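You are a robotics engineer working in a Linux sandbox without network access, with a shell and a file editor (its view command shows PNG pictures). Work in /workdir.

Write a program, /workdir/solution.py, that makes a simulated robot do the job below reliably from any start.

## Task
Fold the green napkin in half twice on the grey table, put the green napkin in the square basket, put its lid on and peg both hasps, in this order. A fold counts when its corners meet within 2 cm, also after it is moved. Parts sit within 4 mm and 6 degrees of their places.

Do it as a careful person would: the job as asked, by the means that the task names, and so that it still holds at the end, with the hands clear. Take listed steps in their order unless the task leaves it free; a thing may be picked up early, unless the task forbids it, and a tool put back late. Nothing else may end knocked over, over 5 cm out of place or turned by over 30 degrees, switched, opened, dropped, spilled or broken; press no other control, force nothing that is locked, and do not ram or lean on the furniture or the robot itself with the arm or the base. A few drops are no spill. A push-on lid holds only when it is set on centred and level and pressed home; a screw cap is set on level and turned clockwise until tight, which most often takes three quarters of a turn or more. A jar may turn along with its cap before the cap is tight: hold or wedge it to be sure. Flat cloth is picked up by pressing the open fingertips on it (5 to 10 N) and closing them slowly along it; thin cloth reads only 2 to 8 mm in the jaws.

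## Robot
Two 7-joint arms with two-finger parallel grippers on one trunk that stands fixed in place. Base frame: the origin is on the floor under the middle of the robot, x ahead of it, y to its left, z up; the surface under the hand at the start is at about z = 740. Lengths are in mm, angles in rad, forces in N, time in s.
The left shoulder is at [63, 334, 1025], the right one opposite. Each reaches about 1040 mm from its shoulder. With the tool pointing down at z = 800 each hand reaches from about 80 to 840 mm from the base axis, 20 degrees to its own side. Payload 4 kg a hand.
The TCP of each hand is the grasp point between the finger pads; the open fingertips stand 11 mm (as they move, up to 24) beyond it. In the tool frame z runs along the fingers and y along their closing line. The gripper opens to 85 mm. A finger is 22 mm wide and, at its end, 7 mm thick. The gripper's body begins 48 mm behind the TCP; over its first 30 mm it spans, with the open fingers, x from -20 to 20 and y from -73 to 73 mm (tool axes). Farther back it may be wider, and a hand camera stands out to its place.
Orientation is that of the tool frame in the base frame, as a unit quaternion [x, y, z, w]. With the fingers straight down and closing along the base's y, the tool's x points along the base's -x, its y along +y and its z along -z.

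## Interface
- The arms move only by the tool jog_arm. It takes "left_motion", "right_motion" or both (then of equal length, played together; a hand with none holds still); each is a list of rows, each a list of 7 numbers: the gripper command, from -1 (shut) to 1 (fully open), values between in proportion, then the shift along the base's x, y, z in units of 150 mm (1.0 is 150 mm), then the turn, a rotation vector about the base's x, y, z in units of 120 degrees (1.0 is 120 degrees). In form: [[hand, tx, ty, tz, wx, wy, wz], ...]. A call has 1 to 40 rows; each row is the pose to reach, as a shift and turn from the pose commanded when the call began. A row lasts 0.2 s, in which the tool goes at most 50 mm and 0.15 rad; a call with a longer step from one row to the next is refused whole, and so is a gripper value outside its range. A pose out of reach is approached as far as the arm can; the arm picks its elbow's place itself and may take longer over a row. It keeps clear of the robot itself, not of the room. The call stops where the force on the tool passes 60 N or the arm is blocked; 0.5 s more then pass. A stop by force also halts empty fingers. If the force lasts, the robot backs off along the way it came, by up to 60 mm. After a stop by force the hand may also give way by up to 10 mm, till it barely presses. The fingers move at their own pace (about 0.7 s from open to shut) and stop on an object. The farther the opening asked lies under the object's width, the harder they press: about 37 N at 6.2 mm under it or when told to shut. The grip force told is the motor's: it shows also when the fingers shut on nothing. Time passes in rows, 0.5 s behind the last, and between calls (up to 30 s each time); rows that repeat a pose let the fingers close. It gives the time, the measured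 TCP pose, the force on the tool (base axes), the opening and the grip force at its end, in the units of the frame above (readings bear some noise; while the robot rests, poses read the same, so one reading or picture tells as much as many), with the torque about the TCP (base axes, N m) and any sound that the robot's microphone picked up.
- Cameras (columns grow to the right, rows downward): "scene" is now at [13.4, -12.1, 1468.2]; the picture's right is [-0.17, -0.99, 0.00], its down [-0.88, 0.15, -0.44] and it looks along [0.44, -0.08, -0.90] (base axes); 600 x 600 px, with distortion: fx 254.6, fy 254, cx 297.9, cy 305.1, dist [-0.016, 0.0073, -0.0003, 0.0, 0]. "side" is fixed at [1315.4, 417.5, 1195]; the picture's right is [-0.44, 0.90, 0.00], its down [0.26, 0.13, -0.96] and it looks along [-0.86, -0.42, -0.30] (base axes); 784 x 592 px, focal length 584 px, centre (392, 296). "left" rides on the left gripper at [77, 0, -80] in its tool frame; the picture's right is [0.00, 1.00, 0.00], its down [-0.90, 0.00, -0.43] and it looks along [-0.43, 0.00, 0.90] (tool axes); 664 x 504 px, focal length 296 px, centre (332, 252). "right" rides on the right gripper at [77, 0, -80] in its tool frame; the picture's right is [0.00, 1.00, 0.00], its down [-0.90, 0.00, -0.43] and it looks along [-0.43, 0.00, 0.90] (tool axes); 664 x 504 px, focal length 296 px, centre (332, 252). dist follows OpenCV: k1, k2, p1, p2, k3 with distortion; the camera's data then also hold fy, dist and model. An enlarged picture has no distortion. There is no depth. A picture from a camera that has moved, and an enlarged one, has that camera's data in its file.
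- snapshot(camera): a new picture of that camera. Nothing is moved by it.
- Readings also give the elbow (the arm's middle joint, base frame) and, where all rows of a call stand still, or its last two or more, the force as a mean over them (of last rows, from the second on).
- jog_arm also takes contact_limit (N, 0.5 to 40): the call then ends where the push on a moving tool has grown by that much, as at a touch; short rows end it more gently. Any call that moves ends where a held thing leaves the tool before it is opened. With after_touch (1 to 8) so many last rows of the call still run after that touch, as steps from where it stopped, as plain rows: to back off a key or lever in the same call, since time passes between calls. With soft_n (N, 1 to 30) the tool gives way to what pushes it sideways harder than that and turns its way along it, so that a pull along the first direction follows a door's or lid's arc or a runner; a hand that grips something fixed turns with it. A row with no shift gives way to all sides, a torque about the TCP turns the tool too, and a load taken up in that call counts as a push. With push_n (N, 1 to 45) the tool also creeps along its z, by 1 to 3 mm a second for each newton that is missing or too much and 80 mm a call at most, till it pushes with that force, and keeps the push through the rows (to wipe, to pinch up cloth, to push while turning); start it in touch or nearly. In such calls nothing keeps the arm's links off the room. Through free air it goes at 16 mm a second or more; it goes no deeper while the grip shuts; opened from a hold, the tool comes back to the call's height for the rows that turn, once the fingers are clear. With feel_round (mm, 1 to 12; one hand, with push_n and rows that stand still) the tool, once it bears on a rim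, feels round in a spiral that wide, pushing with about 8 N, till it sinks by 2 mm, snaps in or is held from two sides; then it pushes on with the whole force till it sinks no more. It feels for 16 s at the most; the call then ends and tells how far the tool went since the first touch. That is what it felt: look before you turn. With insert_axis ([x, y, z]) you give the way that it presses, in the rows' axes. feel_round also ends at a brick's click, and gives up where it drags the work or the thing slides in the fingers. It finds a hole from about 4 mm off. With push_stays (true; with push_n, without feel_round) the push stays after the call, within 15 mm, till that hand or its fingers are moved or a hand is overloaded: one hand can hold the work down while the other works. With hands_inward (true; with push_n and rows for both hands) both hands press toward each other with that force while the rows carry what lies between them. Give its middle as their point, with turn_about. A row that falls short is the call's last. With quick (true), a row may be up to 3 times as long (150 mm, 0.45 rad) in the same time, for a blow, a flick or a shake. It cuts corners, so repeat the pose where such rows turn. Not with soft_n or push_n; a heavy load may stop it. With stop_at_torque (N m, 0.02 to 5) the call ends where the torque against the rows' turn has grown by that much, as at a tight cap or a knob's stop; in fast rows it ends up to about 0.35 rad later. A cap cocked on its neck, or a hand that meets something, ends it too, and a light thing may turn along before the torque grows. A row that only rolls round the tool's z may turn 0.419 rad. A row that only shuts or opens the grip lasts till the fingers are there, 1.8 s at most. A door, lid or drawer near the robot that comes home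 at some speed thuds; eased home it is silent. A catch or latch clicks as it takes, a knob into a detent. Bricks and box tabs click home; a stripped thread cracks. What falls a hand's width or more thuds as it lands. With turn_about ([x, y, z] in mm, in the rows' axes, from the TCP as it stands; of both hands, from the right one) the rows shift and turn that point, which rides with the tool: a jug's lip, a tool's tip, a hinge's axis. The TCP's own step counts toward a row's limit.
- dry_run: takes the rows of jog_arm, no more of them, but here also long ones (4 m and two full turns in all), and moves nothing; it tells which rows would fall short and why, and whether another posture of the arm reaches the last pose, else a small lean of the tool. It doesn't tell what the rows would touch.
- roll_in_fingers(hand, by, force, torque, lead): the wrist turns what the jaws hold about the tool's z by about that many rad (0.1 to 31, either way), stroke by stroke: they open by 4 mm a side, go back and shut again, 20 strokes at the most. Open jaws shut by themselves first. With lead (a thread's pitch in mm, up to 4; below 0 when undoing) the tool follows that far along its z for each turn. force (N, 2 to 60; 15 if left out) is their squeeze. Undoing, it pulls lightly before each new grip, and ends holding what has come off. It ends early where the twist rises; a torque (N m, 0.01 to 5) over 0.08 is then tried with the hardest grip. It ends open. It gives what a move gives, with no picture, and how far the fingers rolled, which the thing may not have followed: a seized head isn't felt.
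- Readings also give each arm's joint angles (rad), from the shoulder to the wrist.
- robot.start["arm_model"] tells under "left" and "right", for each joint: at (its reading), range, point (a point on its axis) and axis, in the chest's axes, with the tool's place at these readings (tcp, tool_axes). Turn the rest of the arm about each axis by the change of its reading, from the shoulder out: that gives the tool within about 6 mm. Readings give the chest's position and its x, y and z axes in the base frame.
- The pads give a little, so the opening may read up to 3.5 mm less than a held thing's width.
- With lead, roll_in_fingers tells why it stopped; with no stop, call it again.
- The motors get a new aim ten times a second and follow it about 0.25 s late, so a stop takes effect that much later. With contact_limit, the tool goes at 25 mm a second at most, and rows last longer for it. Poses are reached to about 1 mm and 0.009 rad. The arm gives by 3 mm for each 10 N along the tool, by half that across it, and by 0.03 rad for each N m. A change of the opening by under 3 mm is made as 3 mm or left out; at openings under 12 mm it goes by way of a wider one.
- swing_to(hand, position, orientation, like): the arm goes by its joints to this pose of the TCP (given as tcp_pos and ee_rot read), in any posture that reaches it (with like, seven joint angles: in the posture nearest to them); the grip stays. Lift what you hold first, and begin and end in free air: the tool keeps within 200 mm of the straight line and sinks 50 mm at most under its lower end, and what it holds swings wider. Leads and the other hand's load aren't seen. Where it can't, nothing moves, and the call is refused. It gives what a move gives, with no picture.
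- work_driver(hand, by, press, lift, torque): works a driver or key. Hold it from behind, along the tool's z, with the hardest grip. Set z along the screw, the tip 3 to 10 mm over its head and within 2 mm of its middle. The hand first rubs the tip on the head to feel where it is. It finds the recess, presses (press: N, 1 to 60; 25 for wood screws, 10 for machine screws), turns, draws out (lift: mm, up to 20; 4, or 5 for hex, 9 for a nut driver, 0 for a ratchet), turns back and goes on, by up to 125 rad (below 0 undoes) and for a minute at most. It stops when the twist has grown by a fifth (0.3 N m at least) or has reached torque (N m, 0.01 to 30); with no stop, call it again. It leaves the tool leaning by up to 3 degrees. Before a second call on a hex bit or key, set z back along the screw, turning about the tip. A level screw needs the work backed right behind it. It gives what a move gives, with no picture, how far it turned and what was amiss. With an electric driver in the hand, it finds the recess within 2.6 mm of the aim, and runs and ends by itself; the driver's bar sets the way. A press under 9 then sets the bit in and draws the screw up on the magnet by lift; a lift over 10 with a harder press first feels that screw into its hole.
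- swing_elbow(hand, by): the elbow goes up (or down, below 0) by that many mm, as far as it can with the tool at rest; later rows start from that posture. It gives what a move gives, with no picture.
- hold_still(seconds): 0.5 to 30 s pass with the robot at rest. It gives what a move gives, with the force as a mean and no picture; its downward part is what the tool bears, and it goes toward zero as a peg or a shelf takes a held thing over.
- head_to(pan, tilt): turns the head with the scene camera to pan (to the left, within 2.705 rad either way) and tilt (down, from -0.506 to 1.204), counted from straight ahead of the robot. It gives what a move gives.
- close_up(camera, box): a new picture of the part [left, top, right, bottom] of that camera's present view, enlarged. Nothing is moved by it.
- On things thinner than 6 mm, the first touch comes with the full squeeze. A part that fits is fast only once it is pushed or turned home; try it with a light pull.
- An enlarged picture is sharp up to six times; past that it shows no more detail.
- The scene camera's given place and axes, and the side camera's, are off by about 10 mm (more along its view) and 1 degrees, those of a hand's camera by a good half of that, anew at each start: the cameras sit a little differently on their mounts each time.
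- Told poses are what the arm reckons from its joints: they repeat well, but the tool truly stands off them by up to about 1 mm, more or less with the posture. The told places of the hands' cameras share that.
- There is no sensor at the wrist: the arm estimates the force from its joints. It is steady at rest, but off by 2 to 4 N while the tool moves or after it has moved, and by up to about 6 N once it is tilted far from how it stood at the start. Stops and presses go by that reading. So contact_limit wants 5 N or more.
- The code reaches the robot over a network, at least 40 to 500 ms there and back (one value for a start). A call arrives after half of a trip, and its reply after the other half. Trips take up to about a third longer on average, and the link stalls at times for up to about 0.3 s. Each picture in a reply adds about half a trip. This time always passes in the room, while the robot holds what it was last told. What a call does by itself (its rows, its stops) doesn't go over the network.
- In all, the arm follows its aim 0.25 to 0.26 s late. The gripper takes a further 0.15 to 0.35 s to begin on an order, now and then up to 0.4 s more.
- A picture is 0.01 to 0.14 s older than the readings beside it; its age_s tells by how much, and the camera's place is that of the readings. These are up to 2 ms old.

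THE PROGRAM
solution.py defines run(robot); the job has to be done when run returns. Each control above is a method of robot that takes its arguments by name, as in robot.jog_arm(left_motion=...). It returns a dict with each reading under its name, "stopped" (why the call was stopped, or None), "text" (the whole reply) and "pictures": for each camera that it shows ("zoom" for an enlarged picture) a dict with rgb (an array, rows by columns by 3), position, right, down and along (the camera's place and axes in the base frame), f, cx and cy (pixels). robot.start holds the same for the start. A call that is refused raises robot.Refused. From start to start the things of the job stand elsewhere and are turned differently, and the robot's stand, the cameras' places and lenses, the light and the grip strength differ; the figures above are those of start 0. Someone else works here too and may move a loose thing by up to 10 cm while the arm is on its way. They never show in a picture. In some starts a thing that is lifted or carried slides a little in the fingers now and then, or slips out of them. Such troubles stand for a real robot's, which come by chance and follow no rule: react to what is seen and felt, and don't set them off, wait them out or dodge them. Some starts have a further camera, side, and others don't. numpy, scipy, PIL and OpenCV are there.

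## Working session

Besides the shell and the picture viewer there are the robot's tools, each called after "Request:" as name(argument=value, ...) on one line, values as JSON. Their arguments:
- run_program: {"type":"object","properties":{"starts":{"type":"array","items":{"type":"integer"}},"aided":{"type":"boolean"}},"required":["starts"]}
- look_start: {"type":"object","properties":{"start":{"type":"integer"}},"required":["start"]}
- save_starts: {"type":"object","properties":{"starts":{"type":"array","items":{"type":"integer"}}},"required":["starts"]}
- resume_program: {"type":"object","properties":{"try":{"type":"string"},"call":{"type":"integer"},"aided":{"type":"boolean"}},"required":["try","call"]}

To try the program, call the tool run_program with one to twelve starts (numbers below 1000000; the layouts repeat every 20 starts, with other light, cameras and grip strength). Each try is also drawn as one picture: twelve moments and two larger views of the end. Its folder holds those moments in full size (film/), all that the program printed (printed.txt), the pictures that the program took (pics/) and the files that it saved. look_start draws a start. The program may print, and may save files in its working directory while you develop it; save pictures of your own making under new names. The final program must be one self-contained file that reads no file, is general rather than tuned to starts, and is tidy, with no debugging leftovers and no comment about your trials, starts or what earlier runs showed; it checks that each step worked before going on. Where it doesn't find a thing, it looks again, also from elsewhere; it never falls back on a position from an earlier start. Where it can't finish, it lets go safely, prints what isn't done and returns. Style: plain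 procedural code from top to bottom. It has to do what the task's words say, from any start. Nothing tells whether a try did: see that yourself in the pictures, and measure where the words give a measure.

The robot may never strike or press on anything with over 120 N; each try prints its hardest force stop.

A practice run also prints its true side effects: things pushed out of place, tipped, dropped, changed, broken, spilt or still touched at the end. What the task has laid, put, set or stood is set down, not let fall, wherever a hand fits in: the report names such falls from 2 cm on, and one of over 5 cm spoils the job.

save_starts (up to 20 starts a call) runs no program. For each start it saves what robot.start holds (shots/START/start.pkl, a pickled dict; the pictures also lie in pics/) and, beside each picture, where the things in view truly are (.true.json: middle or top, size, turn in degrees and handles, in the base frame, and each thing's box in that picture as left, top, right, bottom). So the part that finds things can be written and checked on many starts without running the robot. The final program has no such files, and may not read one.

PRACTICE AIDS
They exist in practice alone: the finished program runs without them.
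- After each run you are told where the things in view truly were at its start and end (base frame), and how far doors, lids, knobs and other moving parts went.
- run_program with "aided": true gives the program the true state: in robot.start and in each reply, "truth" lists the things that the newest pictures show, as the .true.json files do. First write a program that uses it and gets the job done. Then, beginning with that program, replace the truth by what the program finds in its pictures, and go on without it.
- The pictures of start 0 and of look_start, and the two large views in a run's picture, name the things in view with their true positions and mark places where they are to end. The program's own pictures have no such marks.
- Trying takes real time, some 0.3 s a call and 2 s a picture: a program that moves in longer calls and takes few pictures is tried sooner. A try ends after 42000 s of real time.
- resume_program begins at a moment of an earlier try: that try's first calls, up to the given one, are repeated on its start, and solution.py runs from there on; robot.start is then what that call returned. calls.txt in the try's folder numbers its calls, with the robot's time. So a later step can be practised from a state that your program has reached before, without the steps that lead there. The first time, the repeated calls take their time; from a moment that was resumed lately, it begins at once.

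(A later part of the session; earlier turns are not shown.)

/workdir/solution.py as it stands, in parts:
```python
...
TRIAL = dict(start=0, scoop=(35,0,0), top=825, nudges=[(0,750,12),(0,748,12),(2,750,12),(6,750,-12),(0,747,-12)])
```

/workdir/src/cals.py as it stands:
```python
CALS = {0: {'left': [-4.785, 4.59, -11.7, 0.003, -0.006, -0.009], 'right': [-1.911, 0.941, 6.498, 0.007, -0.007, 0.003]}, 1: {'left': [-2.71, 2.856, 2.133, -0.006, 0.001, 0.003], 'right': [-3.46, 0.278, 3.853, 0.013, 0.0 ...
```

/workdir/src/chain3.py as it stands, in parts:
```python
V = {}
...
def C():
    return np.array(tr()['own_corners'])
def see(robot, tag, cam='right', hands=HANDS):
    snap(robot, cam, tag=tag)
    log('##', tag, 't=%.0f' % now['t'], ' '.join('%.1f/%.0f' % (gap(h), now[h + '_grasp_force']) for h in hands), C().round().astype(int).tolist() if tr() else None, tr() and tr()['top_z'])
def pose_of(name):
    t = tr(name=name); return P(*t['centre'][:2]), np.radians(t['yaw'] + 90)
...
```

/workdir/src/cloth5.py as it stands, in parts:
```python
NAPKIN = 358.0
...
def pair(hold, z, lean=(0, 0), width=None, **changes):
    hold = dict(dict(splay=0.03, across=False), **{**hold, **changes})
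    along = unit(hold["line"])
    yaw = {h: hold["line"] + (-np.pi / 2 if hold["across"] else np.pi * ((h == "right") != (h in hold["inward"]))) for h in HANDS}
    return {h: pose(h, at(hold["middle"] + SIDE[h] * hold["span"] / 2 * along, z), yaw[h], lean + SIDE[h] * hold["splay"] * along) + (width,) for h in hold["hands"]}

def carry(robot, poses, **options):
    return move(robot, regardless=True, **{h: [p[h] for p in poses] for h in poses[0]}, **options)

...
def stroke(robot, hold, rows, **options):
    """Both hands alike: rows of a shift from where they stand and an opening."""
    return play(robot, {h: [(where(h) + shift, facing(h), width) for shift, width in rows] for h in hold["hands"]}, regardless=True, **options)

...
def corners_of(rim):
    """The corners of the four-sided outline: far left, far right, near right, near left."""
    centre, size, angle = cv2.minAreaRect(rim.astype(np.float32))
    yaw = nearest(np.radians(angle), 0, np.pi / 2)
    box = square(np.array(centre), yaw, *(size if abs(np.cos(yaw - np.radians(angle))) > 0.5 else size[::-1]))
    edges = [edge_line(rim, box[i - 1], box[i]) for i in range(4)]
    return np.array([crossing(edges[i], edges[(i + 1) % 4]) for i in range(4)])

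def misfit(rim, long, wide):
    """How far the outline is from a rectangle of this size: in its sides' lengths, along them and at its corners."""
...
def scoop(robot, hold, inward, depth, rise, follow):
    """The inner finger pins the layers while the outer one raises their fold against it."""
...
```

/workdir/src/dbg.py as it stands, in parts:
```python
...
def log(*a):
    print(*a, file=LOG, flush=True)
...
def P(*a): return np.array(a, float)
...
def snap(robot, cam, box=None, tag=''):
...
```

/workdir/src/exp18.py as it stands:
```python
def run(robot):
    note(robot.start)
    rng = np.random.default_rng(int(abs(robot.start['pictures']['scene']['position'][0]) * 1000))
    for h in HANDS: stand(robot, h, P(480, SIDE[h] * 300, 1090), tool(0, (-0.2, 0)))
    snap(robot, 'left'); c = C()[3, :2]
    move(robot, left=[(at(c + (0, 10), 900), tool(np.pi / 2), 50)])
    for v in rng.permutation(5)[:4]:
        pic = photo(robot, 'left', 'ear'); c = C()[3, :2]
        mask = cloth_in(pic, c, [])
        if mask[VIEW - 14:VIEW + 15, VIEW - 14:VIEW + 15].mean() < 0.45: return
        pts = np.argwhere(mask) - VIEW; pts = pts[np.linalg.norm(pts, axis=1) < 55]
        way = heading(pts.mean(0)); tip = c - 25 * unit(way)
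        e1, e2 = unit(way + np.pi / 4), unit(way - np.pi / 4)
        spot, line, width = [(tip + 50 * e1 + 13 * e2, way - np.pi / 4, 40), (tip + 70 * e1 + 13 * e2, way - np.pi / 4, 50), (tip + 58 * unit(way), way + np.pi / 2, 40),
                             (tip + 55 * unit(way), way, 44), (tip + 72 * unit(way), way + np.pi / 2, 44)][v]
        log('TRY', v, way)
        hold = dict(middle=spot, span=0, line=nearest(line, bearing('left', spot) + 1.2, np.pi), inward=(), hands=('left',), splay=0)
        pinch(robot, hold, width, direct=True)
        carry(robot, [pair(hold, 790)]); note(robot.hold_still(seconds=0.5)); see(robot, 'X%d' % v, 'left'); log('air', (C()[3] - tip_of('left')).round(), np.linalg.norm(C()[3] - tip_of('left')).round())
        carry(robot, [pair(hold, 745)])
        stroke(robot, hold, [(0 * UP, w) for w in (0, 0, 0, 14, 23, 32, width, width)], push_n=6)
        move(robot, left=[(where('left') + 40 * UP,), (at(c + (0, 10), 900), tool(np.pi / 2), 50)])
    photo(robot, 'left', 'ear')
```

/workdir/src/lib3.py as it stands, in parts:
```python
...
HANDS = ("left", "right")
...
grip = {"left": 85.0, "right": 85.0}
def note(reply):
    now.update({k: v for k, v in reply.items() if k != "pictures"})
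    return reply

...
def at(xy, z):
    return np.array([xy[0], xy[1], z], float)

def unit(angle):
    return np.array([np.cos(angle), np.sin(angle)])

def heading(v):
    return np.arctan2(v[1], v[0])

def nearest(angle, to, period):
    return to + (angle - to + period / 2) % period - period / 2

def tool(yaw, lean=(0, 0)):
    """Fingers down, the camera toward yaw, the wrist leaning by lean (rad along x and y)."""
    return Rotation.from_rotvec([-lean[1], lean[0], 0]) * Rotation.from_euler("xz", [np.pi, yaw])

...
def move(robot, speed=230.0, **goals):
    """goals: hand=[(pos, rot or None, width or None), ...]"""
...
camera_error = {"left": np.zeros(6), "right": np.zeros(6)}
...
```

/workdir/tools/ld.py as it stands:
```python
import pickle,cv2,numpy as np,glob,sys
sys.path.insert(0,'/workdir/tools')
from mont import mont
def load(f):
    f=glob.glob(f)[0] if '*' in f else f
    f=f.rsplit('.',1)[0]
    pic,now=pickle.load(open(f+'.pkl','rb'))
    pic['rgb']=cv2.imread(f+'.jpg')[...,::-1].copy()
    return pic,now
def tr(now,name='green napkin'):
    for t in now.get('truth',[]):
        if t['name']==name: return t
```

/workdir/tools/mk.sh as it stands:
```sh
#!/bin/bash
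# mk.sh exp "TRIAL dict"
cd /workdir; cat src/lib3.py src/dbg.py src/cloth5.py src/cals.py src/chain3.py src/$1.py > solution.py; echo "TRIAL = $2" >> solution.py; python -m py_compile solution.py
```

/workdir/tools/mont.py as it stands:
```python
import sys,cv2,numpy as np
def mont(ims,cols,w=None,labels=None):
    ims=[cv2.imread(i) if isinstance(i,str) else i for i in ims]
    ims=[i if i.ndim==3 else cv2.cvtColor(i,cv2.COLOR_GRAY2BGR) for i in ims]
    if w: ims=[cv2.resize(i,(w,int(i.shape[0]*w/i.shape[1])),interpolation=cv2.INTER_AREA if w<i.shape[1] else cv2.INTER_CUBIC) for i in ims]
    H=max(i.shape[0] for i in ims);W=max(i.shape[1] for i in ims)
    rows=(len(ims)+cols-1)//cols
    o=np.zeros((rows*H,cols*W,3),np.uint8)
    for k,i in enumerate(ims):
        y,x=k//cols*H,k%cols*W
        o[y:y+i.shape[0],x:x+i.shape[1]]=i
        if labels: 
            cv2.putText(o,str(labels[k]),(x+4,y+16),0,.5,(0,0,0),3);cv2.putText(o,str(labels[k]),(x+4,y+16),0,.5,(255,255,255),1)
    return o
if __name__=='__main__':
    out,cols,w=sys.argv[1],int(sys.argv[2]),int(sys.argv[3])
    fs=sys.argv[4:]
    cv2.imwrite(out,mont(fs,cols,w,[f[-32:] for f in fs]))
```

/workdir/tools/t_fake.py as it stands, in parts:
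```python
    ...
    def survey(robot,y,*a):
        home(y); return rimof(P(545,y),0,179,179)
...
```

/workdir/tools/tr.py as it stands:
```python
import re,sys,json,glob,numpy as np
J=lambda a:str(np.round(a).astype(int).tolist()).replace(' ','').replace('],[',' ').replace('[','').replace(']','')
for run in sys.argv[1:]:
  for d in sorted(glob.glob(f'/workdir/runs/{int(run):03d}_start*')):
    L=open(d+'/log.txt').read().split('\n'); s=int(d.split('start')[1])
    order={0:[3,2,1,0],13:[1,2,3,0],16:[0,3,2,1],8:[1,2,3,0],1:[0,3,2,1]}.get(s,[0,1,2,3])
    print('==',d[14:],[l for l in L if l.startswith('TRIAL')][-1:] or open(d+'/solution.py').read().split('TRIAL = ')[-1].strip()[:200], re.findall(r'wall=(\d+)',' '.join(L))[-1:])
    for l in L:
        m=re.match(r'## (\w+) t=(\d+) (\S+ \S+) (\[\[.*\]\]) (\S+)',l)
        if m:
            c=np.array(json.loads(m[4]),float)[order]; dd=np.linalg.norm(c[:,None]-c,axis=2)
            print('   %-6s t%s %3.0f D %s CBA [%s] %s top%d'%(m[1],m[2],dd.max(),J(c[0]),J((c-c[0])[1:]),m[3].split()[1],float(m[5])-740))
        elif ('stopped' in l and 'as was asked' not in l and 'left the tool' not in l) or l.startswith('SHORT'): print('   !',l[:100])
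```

```bash
cd /workdir; grep -n "def bite" -A22 src/cloth3.py | cut -c1-220; for s in 13 19 3; do grep -A14 "## FOLD1" runs/029_start$s/log.txt | cut -c1-200 | grep -v '^    p'; done; grep -n "80\b" runs/033_start0/calls.txt | head; cat runs/035_start0/calls.txt | sed -n 78,100p | cut -c1-150
```

```text
245:def bite(robot, hand, edge, inward, depth):
246-    """One hand pins the cloth with one finger and sweeps its edge up against that with the other."""
247-    hold = dict(middle=edge + (depth - 8) / 2 * inward, span=0, line=heading(-SIDE[hand] * inward), inward=(), hands=(hand,), across=True, splay=0)
248-    pinch(robot, hold, depth + 8, True, inward, -0.06 * inward)
249-    carry(robot, [pair(hold, 748, -0.06 * inward), pair(hold, 750, -0.4 * inward)])
250-    return hold["middle"]
251-
252-def lay(robot, hold, end, line, run, tag):
253-    """Lifts till the halves hang together and draws them out on the table."""
254-    see(robot, tag + 'shut')
255-    way = unit(line + np.pi / 2)
256-    carry(robot, [pair(hold, 770), pair(hold, 840)]); see(robot, tag + 'half')
257-    bring(robot, hold, 840, end - run * way, line, 930)
258-    hold['span'] += 2
259-    see(robot, tag + 'hang')
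260-    path = ((run - 25, 878, 0), (run - 100, 868, 0.1), (100, 825, 0.27), (0, 758 if hold.get('across') else 753, 0.45))
261-    carry(robot, [pair(hold, z, lean * way, middle=end - back * way) for back, z, lean in path], speed=200); see(robot, tag + 'laid')
262-    set_free(robot, hold)
263-    return True
264-
265-def fold(robot, hold, end, line, run, tag, W, direct):
266-    if not pinch(robot, hold, W, direct):
267-        return let_go(robot, hold)
## FOLD1 t=138 49.9/0 49.9/0 [[681, 26, 751], [686, 27, 741], [331, 26, 741], [352, 45, 742]] 754.0
MISFIT [ -6.  -6.  -5. -10.] stray 2.4 ears [-3.  5.  2. -2.] area 0.944 [[686.0, 195.0], [686.0, 23.0], [333.0, 27.0], [334.0, 196.0]]
gathered t=147.9 wall=1389 l [511.2, 366.0, 901.0] F[1, 0, -2] w49.9 g0 q3 -0.3 q7 -0.1 | r [511.1, 57.0, 765.1] F[0, -4, 9] w2.9 g6 q3 -0.3 q7 -0.9
PINCH t=147.9 wall=1389 l [511.2, 366.0, 901.0] F[1, 0, -2] w49.9 g0 q3 -0.3 q7 -0.1 | r [511.1, 57.0, 765.1] F[0, -4, 9] w2.9 g6 q3 -0.3 q7 -0.9
SHORT right [6.1  0.01] [509.  48. 772.] [0.202, 0.955, -0.548, 1.583, 0.197, 0.492, -0.665]
gathered t=156.5 wall=1503 l [512.2, 168.3, 765.2] F[0, 2, 9] w13.5 g25 q3 -0.2 q7 -0.5 | r [507.2, 47.9, 766.2] F[0, 0, -1] w2.3 g5 q3 -0.5 q7 -0.7
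PINCH t=158.2 wall=1531 l [512.2, 168.3, 765.2] F[0, 2, 9] w13.5 g25 q3 -0.2 q7 -0.5 | r [507.2, 47.8, 766.2] F[0, 0, -1] w2.3 g5 q3 -0.5 q7 -0.7
SHORT left [6.29 0.01] [510. 175. 772.] [-0.279, 0.871, -0.56, 1.826, 0.049, 0.494, -0.127]
## 2shut t=160 13.3/24 2.3/5 [[668, 23, 748], [669, 25, 741], [354, 8, 741], [380, 33, 741]] 768.0
## 2half t=162 13.3/24 2.3/5 [[623, 42, 751], [631, 45, 741], [417, 6, 741], [444, 30, 753]] 857.0
## 2hang t=166 13.3/24 2.3/5 [[776, -52, 773], [753, -16, 744], [641, -83, 814], [664, -74, 840]] 948.0
## FOLD1 t=172 50.0/0 50.0/0 [[688, -125, 741], [337, -132, 741], [328, -133, 741], [669, -129, 742]] 757.0
MISFIT [-5. -4.  2. -2.] stray 1.8 ears [1. 9. 4. 2.] area 0.976 [[685.0, 41.0], [687.0, -134.0], [327.0, -131.0], [332.0, 46.0]]
gathered t=182.0 wall=1751 l [509.6, 212.8, 899.7] F[1, -1, 0] w50.0 g0 q3 -0.1 q7 -0.3 | r [508.5, -100.8, 765.1] F[0, -3, 9] w2.0 g24 q3 -0.3 q7 -0.7
PINCH t=182.0 wall=1751 l [509.6, 212.8, 899.7] F[1, -1, 0] w50.0 g0 q3 -0.1 q7 -0.3 | r [508.5, -100.8, 765.1] F[0, -3, 9] w2.0 g24 q3 -0.3 q7 -0.7
gathered t=191.4 wall=1903 l [509.4, 14.5, 765.8] F[1, 1, 10] w1.6 g8 q3 -0.1 q7 -0.6 | r [505.8, -108.7, 767.0] F[0, 0, 0] w2.0 g24 q3 -0.6 q7 -0.4
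PINCH t=191.4 wall=1903 l [509.4, 14.5, 765.8] F[1, 1, 10] w1.6 g8 q3 -0.1 q7 -0.6 | r [505.8, -108.7, 767.0] F[0, 0, 0] w2.0 g24 q3 -0.6 q7 -0.4
SHORT left [6.82 0.01] [508.  23. 772.] [0.131, 0.878, -0.419, 1.707, -0.117, 0.457, -0.269]
## 2shut t=193 1.6/7 2.0/24 [[658, -139, 741], [345, -131, 741], [338, -132, 741], [636, -141, 741]] 770.0
## 2half t=196 1.6/7 2.0/24 [[585, -172, 743], [390, -125, 741], [392, -125, 741], [558, -138, 760]] 862.0
## 2hang t=199 1.6/7 2.0/24 [[812, -136, 819], [720, -82, 741], [727, -92, 757], [775, -91, 843]] 952.0
## 2laid t=203 1.6/7 2.0/24 [[582, -146, 741], [605, -45, 741], [598, -83, 741], [550, -92, 752]] 793.0
## FOLD1 t=148 50.0/0 50.0/0 [[721, 87, 759], [420, 37, 741], [692, -95, 741], [693, 51, 769]] 788.0
MISFIT [ -33.   94. -149.   42.] stray 56.2 ears [11. 82. 45.  8.] area 0.807 [[671.0, 216.0], [778.0, -35.0], [592.0, -131.0], [421.0, 9.0]]
gathered t=160.7 wall=1649 l [561.0, 91.7, 766.3] F[-2, -1, 8] w4.1 g7 q3 0.1 q7 -2.5 | r [673.1, -63.6, 765.0] F[-1, -1, 10] w1.9 g36 q3 -0.0 q7 -1.3
PINCH t=160.7 wall=1649 l [561.0, 91.7, 766.3] F[-2, -1, 8] w4.1 g7 q3 0.1 q7 -2.5 | r [673.1, -63.6, 765.0] F[-1, -1, 10] w1.9 g36 q3 -0.0 q7 -1.3
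## 2shut t=161 4.1/7 1.9/36 [[718, 88, 762], [434, 42, 741], [686, -81, 755], [693, 49, 769]] 777.0
SHORT left [6.85 0.01] [560.  94. 864.] [0.496, 0.728, 0.115, 1.421, -0.11, 0.976, -2.543]
SHORT right [8.11 0.01] [671. -64. 864.] [0.391, 1.042, -0.003, 0.757, -0.033, 1.358, -1.339]
## 2half t=162 2.2/36 1.9/36 [[659, 53, 744], [459, 27, 741], [682, -82, 846], [656, 35, 756]] 861.0
## 2hang t=165 2.2/36 1.9/36 [[732, 7, 807], [686, 72, 770], [728, -114, 942], [690, 50, 746]] 958.0
## 2laid t=168 2.2/36 1.9/36 [[562, -19, 742], [565, 75, 741], [433, -116, 765], [631, 79, 744]] 782.0
35:35 80.0 s jog_arm
36:36 80.0 s snapshot
80:80 158.6 s jog_arm
78 152.6 s jog_arm
79 157.4 s jog_arm
80 158.6 s jog_arm
81 158.6 s snapshot
82 158.7 s snapshot
83 158.8 s snapshot
84 159.7 s jog_arm
85 159.7 s snapshot
86 159.9 s snapshot
87 163.2 s jog_arm
88 167.6 s jog_arm
89 167.7 s snapshot
90 172.3 s jog_arm
91 172.3 s snapshot
92 175.5 s jog_arm
93 177.4 s jog_arm
94 177.5 s snapshot
95 179.3 s jog_arm
96 179.3 s snapshot
97 181.2 s jog_arm
98 181.2 s snapshot
99 184.4 s jog_arm
100 184.4 s snapshot
```

```bash
cd /workdir; cat > /tmp/z.py <<'E'
import sys; sys.path.insert(0,'/workdir/tools')
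from ld import *
ims=[]
for f in ['033_start0/p26*','033_start0/p27*','033_start0/p25*','033_start0/p24*','033_start8/*left_fold2*','033_start13/*left_fold2*']:
    pic,now=load('/workdir/runs/'+f+'.jpg'.replace('.jpg','jpg'))
    c=np.array(tr(now)['own_corners']).mean(0)
    d=c-pic['position']; u=pic['cx']+pic['f']*d@pic['right']/(d@pic['along']); v=pic['cy']+pic['f']*d@pic['down']/(d@pic['along'])
    ims.append(cv2.resize(cv2.getRectSubPix(pic['rgb'],(200,200),(u,v))[...,::-1],None,fx=2.5,fy=2.5,interpolation=cv2.INTER_CUBIC))
cv2.imwrite('/workdir/v/a.jpg',mont(ims,3))
E
python /tmp/z.py
```

```text
(no output)
```

View /workdir/v/a.jpg

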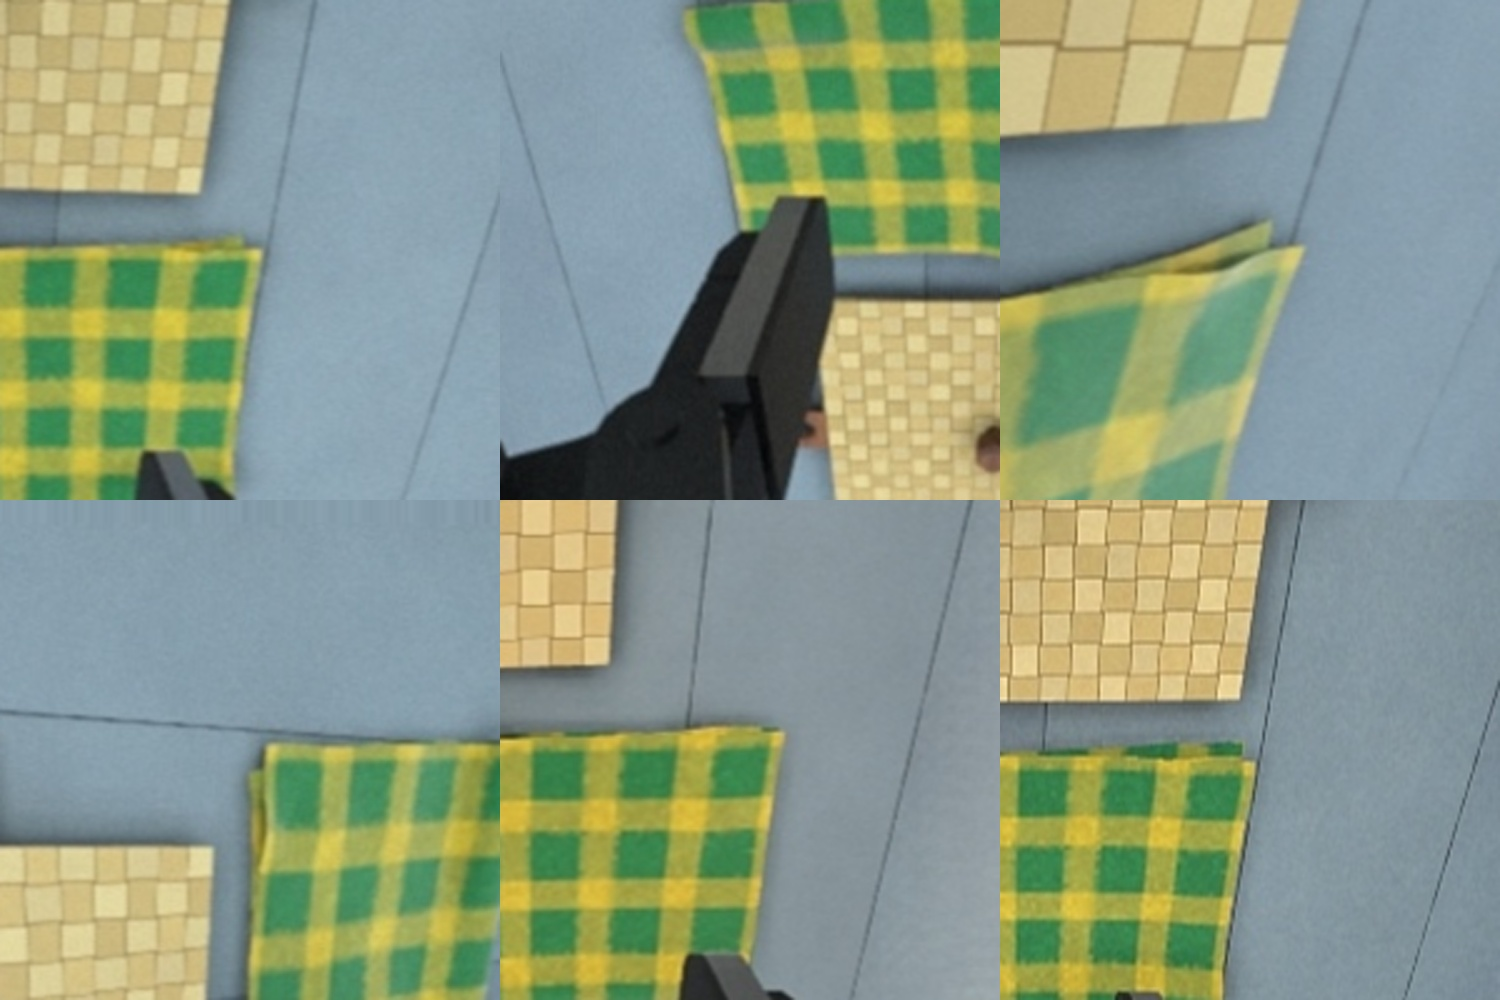

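```bash
cd /workdir; cat > src/exp22.py <<'E'
def haul(robot, hold, basket, way, top, last):
    centre = basket[0]
    start, gate = hold["middle"], centre - 200 * way
    reach = np.linalg.norm(gate - start)
    first = unit(hold["line"] - np.pi / 2)
    knots = np.array([start, start + reach / 4 * first, gate - reach / 3 * way, gate])
    path = [(np.array([(1 - s) ** 3, 3 * s * (1 - s) ** 2, 3 * s * s * (1 - s), s ** 3]) @ knots, 741 + (top - 741) * min(1, s + 0.2)) for s in np.linspace(0, 1, 9)[1:]]
    path += [(centre + d * way, z) for d, z in ((-160, top), (-120, top), (-80, top - 5), (-40, 800), (0, 785), (50, 768), (last, 753))]
    tail, rows = start - 110 * first, []
    for middle, z in path:
        ahead = heading(middle - tail)
        tail = middle - 110 * unit(ahead)
        rows.append(pair(hold, z, middle=middle, line=ahead + np.pi / 2))
    see(robot, 'Tshut')
    carry(robot, rows[:4], speed=150); see(robot, 'Tdrag', 'left')
    carry(robot, rows[4:8], speed=150); move(robot, left=[(at(centre + (0, 400), 980), tool(0, (0, 0.8)))]); see(robot, 'Tgate', 'left')
    carry(robot, rows[8:12], speed=120); see(robot, 'Trim', 'left')
    carry(robot, rows[12:], speed=120); see(robot, 'Tin', 'left')
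    way = unit(ahead)
    stroke(robot, hold, [(at(way * w / 2, 0), w) for w in (14, 20, 24, 24, 24)] + [(at(way * 12, z), 24) for z in (25, 50, 80, 120)])
def run(robot):
    note(robot.start)
    grip.update(left=50, right=50)
    V.update(TRIAL)
    snap(robot, 'left'); see(robot, 'FOLD2'); y = tr()['centre'][1]
    V['k'] = k = V['start']
    for h in HANDS: camera_error[h] = np.array(CALS[k][h])
    basket = pose_of('plaited basket'); snap(robot, 'left'); lid = pose_of('plaited lid')
    rim = survey(robot, y, [(lid, 752), (basket, 800)], 'fold2'); misfit(rim, NAPKIN / 2, NAPKIN / 2)
    c = corners_of(rim)
    inward = unit(heading(c[0] - c[2]))
    tip = rim[np.argmin(rim @ inward)]
    log('corner', c[2], tip)
    hold = dict(middle=c[2] + ((tip - c[2]) @ inward) * inward, span=0, line=heading(inward) - np.pi / 2, inward=('right',), hands=('right',), splay=0)
    move(robot, left=[(P(540, y + 175, 1000), tool(0, (0, 0.6)), 85)])
    if not scoop(robot, hold, inward, *V['scoop']): return
    haul(robot, hold, basket, unit(nearest(basket[1] + np.pi / 4, V['way'], np.pi / 2)), V['top'], V['last'])
    move(robot, right=[(at(basket[0] - (80, 0), 980), tool(0), 85)]); see(robot, 'END')
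E
bash tools/mk.sh exp22 "dict(start=0, scoop=(45,0,0), top=825, way=-0.78, last=100)"
```

```text
(no output)
```

Request:
resume_program(try="033_start0", call=80, aided=true)

```text
start 0: the program ran to its end; ended at 188 s after 23 calls; force stops 0; side effects: none; picture: runs/036_start0/film.png
truly, at the start (base frame, mm): green napkin middle [549.0, -29.0, 759.0], its own corners [[519.0, -17.0, 741.0], [460.0, -105.0, 741.0], [591.0, -159.0, 741.0], [664.0, 84.0, 741.0]], 33% lying open; grey table top [635.0, -140.0, 740.0], turned -90.0 degrees; square basket top [550.0, -334.0, 745.0], turned -77.0 degrees; plaited basket middle [550.0, -334.0, 770.0], turned -77.0 degrees; plaited lid middle [472.0, 316.0, 759.0], turned -21.0 degrees; basket peg middle [317.0, -258.0, 760.0], turned -106.0 degrees; basket peg middle [328.0, -425.0, 760.0], turned -88.0 degrees; folded blue t-shirt middle [481.0, -605.0, 771.0], turned -89.0 degrees; folded blue t-shirt middle [480.0, -613.0, 750.0], turned -91.0 degrees
truly, at the end (base frame, mm): green napkin middle [574.0, -336.0, 748.0], its own corners [[484.0, -268.0, 753.0], [475.0, -274.0, 748.0], [481.0, -262.0, 749.0], [481.0, -257.0, 749.0]], 26% lying open; grey table top [635.0, -140.0, 740.0], turned -90.0 degrees; square basket top [553.0, -337.0, 745.0], turned -78.0 degrees; plaited basket middle [553.0, -337.0, 770.0], turned -78.0 degrees; plaited lid middle [472.0, 355.0, 759.0], turned -91.0 degrees; basket peg middle [317.0, -258.0, 760.0], turned -110.0 degrees; basket peg middle [328.0, -425.0, 760.0], turned -88.0 degrees; folded blue t-shirt middle [481.0, -605.0, 771.0], turned -89.0 degrees; folded blue t-shirt middle [480.0, -613.0, 750.0], turned -91.0 degrees
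```

```bash
cd /workdir; python tools/tr.py 36; python tools/mont.py v/a.jpg 3 600 runs/036_start0/*_T*.jpg runs/036_start0/*END.jpg
```

```text
== 036_start0 dict(start=0, scoop=(45,0,0), top=825, way=-0.78, last=100) ['176']
   FOLD2  t159  13 D 627,202,742 CBA [1,2,1 -9,9,1 2,2,4] 49.9/0 top20
   Tdown  t166  13 D 627,202,742 CBA [1,2,1 -9,9,1 2,2,4] 56.8/0 top20
   Tshut  t171  12 D 625,202,742 CBA [1,1,1 -8,8,1 2,2,4] 2.8/37 top25
   ! SHORT right [6.17 0.01] [385. -84. 824.] [0.506, 0.572, -0.195, 1.948, 0.175, 0.644, -1.466]
   Tdrag  t173  12 D 495,56,742 CBA [1,1,1 -9,8,1 -1,0,4] 2.8/36 top73
   Tgate  t179  13 D 402,-74,742 CBA [0,2,1 -13,2,0 -2,0,4] 2.8/37 top104
   Trim   t181  13 D 390,-196,743 CBA [1,2,-2 -8,-4,5 2,1,3] 2.8/37 top80
   Tin    t184  18 D 477,-252,750 CBA [0,-6,0 -5,-17,-2 4,-12,4] 2.8/36 top32
   END    t188  18 D 481,-257,749 CBA [0,-5,0 -6,-17,-1 3,-11,4] 85.1/0 top27
```

View /workdir/v/a.jpg

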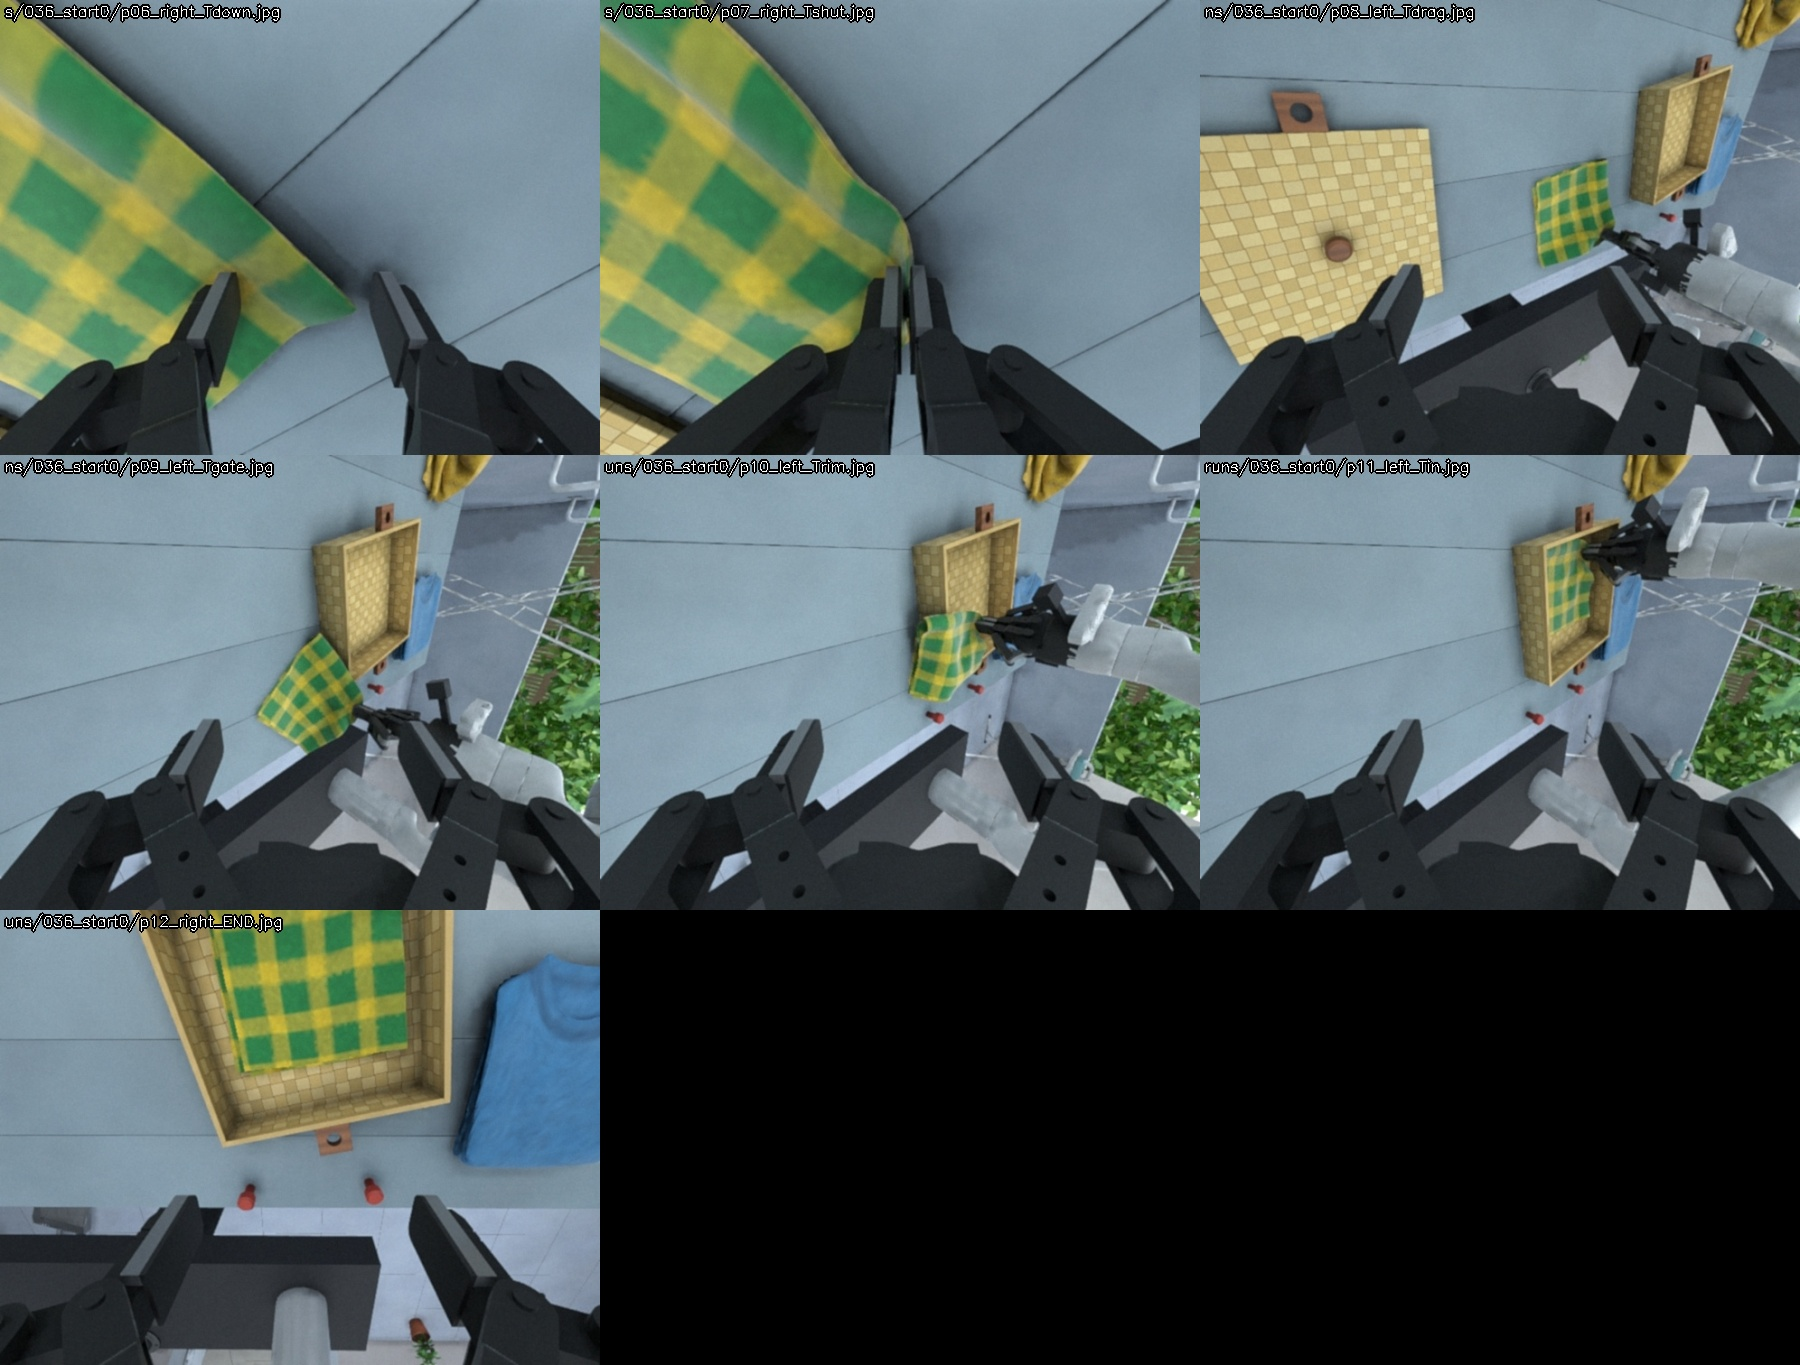

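```bash
cd /workdir; python - <<'E'
s=open('src/exp22.py').read()
a=s.index('def haul'); b=s.index('def run')
new='''def haul(robot, hold, basket, way, top, last):
    centre = basket[0]
    start, first = hold["middle"], unit(hold["line"] - np.pi / 2)
    see(robot, 'Tshut')
    carry(robot, [pair(hold, z, middle=start - d * first) for d, z in ((0, 790), (20, 850), (45, top))], speed=150); hold["middle"] = start - 45 * first; see(robot, 'Tup', 'left')
    gate = centre - 270 * way
    tail, rows = hold["middle"] - 60 * first, []
    path = [(hold["middle"] + s * (gate - hold["middle"]), top) for s in np.linspace(0, 1, 7)[1:]] + [(centre + d * way, z) for d, z in V['path'] + ((last, 753),)]
    for middle, z in path:
        ahead = heading(middle - tail)
        tail = middle - 60 * unit(ahead)
        rows.append(pair(hold, z, middle=middle, line=ahead + np.pi / 2))
    if V['fixed']:
        rows = [pair(hold, z, middle=middle, line=heading(way) + np.pi / 2) for middle, z in path]
    carry(robot, rows[:6], speed=150); see(robot, 'Tdrag', 'left')
    move(robot, left=[(at(centre + (0, 430), 980), tool(0, (0, 0.7)))])
    carry(robot, rows[6:8], speed=150); see(robot, 'Tgate', 'left')
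    carry(robot, rows[8:10], speed=120); see(robot, 'Trim', 'left')
    carry(robot, rows[10:], speed=120); see(robot, 'Tin', 'left')
    stroke(robot, hold, [(at(way * w / 2, 0), w) for w in (14, 20, 20, 20)] + [(at(way * 10, z), 20) for z in (25, 50, 80, 120)])
'''
open('src/exp23.py','w').write(s[:a]+new+s[b:])
E
bash tools/mk.sh exp23 "dict(start=0, scoop=(45,0,0), top=970, fixed=True, way=-2.35, last=88, path=((-220,960),(-170,940),(-100,915),(-30,890),(25,850),(60,800)))"
```

```text
(no output)
```

Request:
resume_program(try="033_start0", call=80, aided=true)

```text
start 0: the program ran to its end; ended at 188 s after 25 calls; force stops 0; side effects: none; picture: runs/037_start0/film.png
truly, at the start (base frame, mm): green napkin middle [549.0, -29.0, 759.0], its own corners [[519.0, -17.0, 741.0], [460.0, -105.0, 741.0], [591.0, -159.0, 741.0], [664.0, 84.0, 741.0]], 33% lying open; grey table top [635.0, -140.0, 740.0], turned -90.0 degrees; square basket top [550.0, -334.0, 745.0], turned -77.0 degrees; plaited basket middle [550.0, -334.0, 770.0], turned -77.0 degrees; plaited lid middle [472.0, 316.0, 759.0], turned -21.0 degrees; basket peg middle [317.0, -258.0, 760.0], turned -106.0 degrees; basket peg middle [328.0, -425.0, 760.0], turned -88.0 degrees; folded blue t-shirt middle [481.0, -605.0, 771.0], turned -89.0 degrees; folded blue t-shirt middle [480.0, -613.0, 750.0], turned -91.0 degrees
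truly, at the end (base frame, mm): green napkin middle [553.0, -341.0, 750.0], its own corners [[609.0, -242.0, 749.0], [589.0, -234.0, 746.0], [604.0, -237.0, 746.0], [637.0, -259.0, 756.0]], 26% lying open; grey table top [635.0, -140.0, 740.0], turned -90.0 degrees; square basket top [550.0, -334.0, 745.0], turned -77.0 degrees; plaited basket middle [550.0, -334.0, 770.0], turned -77.0 degrees; plaited lid middle [472.0, 355.0, 759.0], turned -91.0 degrees; basket peg middle [317.0, -258.0, 760.0], turned -106.0 degrees; basket peg middle [328.0, -425.0, 760.0], turned -88.0 degrees; folded blue t-shirt middle [481.0, -605.0, 771.0], turned -89.0 degrees; folded blue t-shirt middle [480.0, -613.0, 750.0], turned -91.0 degrees
```

```bash
cd /workdir; python tools/tr.py 37; python tools/mont.py v/a.jpg 3 500 runs/037_start0/*left_T*.jpg runs/037_start0/*END.jpg
```

```text
== 037_start0 dict(start=0, scoop=(45,0,0), top=970, fixed=True, way=-2.35, last=88, path=((-220,960),(-170,940),(-100,915),(-30,890),(25,850),(60,800))) ['118']
   FOLD2  t159  13 D 627,202,742 CBA [1,2,1 -9,9,1 2,2,4] 49.9/0 top20
   Tdown  t166  13 D 626,202,742 CBA [2,2,1 -8,9,1 3,2,4] 56.8/0 top20
   Tshut  t171  12 D 624,202,742 CBA [1,1,1 -8,9,1 0,2,4] 2.8/37 top27
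   Tup    t173  40 D 526,76,761 CBA [17,15,1 28,27,8 23,12,5] 2.8/36 top244
   Tdrag  t176  58 D 696,-142,767 CBA [21,32,2 32,48,9 30,29,6] 2.8/37 top250
   Tgate  t180  47 D 663,-216,741 CBA [-5,33,0 14,44,6 14,23,2] 2.8/37 top220
   Trim   t182  49 D 663,-191,756 CBA [-16,24,16 -20,32,31 2,20,25] 2.8/37 top170
   Tin    t184  55 D 639,-256,756 CBA [-33,21,-10 -48,24,-10 -29,17,-7] 2.8/37 top38
   END    t188  55 D 637,-259,756 CBA [-33,22,-10 -48,25,-10 -28,17,-7] 85.1/0 top36
```

View /workdir/v/a.jpg

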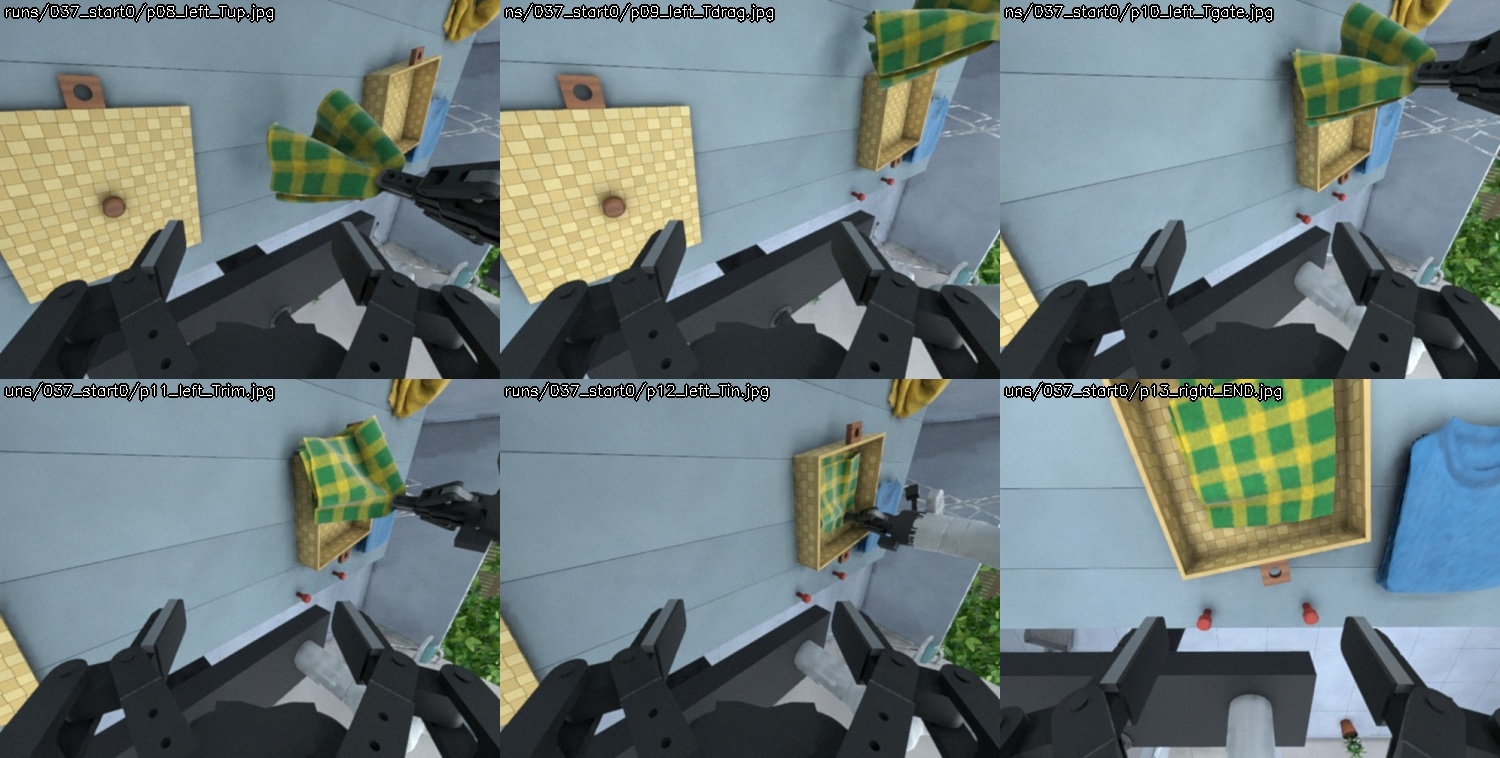

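```bash
cd /workdir; python - <<'E'
import json,glob,numpy as np,cv2
from tools.mont import mont
ims=[]
for k in range(20):
    T={}
    for f in glob.glob(f'shots/{k}/pics/*.true.json'):
        for t in json.load(open(f))['things']:
            p=t.get('centre') or t.get('top'); T[(t['name'],tuple(np.round(p[:2],-1)))]=t
    if k==0: print([ (n,t.get('size')) for (n,_),t in T.items()])
    im=np.full((300,450,3),255,np.uint8)
    for (n,_),t in T.items():
        p=np.array(t.get('centre') or t.get('top'))[:2]; s=t['size']; y=np.radians(t.get('yaw',0))
        u=np.array([np.cos(y),np.sin(y)]); v=np.array([-u[1],u[0]])
        q=np.array([p+a*s[0]/2*u+b*s[1]/2*v for a,b in((1,1),(1,-1),(-1,-1),(-1,1))])
        col={'plaited basket':(0,120,200),'plaited lid':(0,200,200),'green napkin':(0,180,0),'basket peg':(0,0,255),'grey table':(90,90,90)}.get(n,(255,0,0))
        cv2.polylines(im,[np.c_[(750-q[:,1])*.27,(1100-q[:,0])*.3].astype(np.int32)],True,col,1)
        if n=='plaited basket': B=(p,t['yaw'])
        if n=='grey table': near=p[0]-345
    print(k,'near',near,'basket',B[0]-(near,0),B[0][1],round((B[1]+45)%90-45),[(n[:8],(np.array((t.get('centre') or t.get('top'))[:2])-B[0]).round().tolist()) for (n,_),t in T.items() if 'peg' in n or 'yellow' in n])
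    ims.append(im)
cv2.imwrite('v/a.jpg',mont(ims,4,None,list(range(20))))
E
```

```text
[('green napkin', None), ('grey table', [1340.0, 690.0]), ('square basket', [224.0, 224.0]), ('plaited basket', [236.0, 304.0, 60.0]), ('plaited lid', [236.0, 304.0, 38.0]), ('basket peg', [23.0, 23.0, 40.0]), ('basket peg', [23.0, 23.0, 40.0]), ('folded blue t-shirt', [189.0, 229.0, 21.0]), ('folded blue t-shirt', [189.0, 229.0, 21.0])]Traceback (most recent call last):
  File "<stdin>", line 12, in <module>
KeyError: 'size'
```

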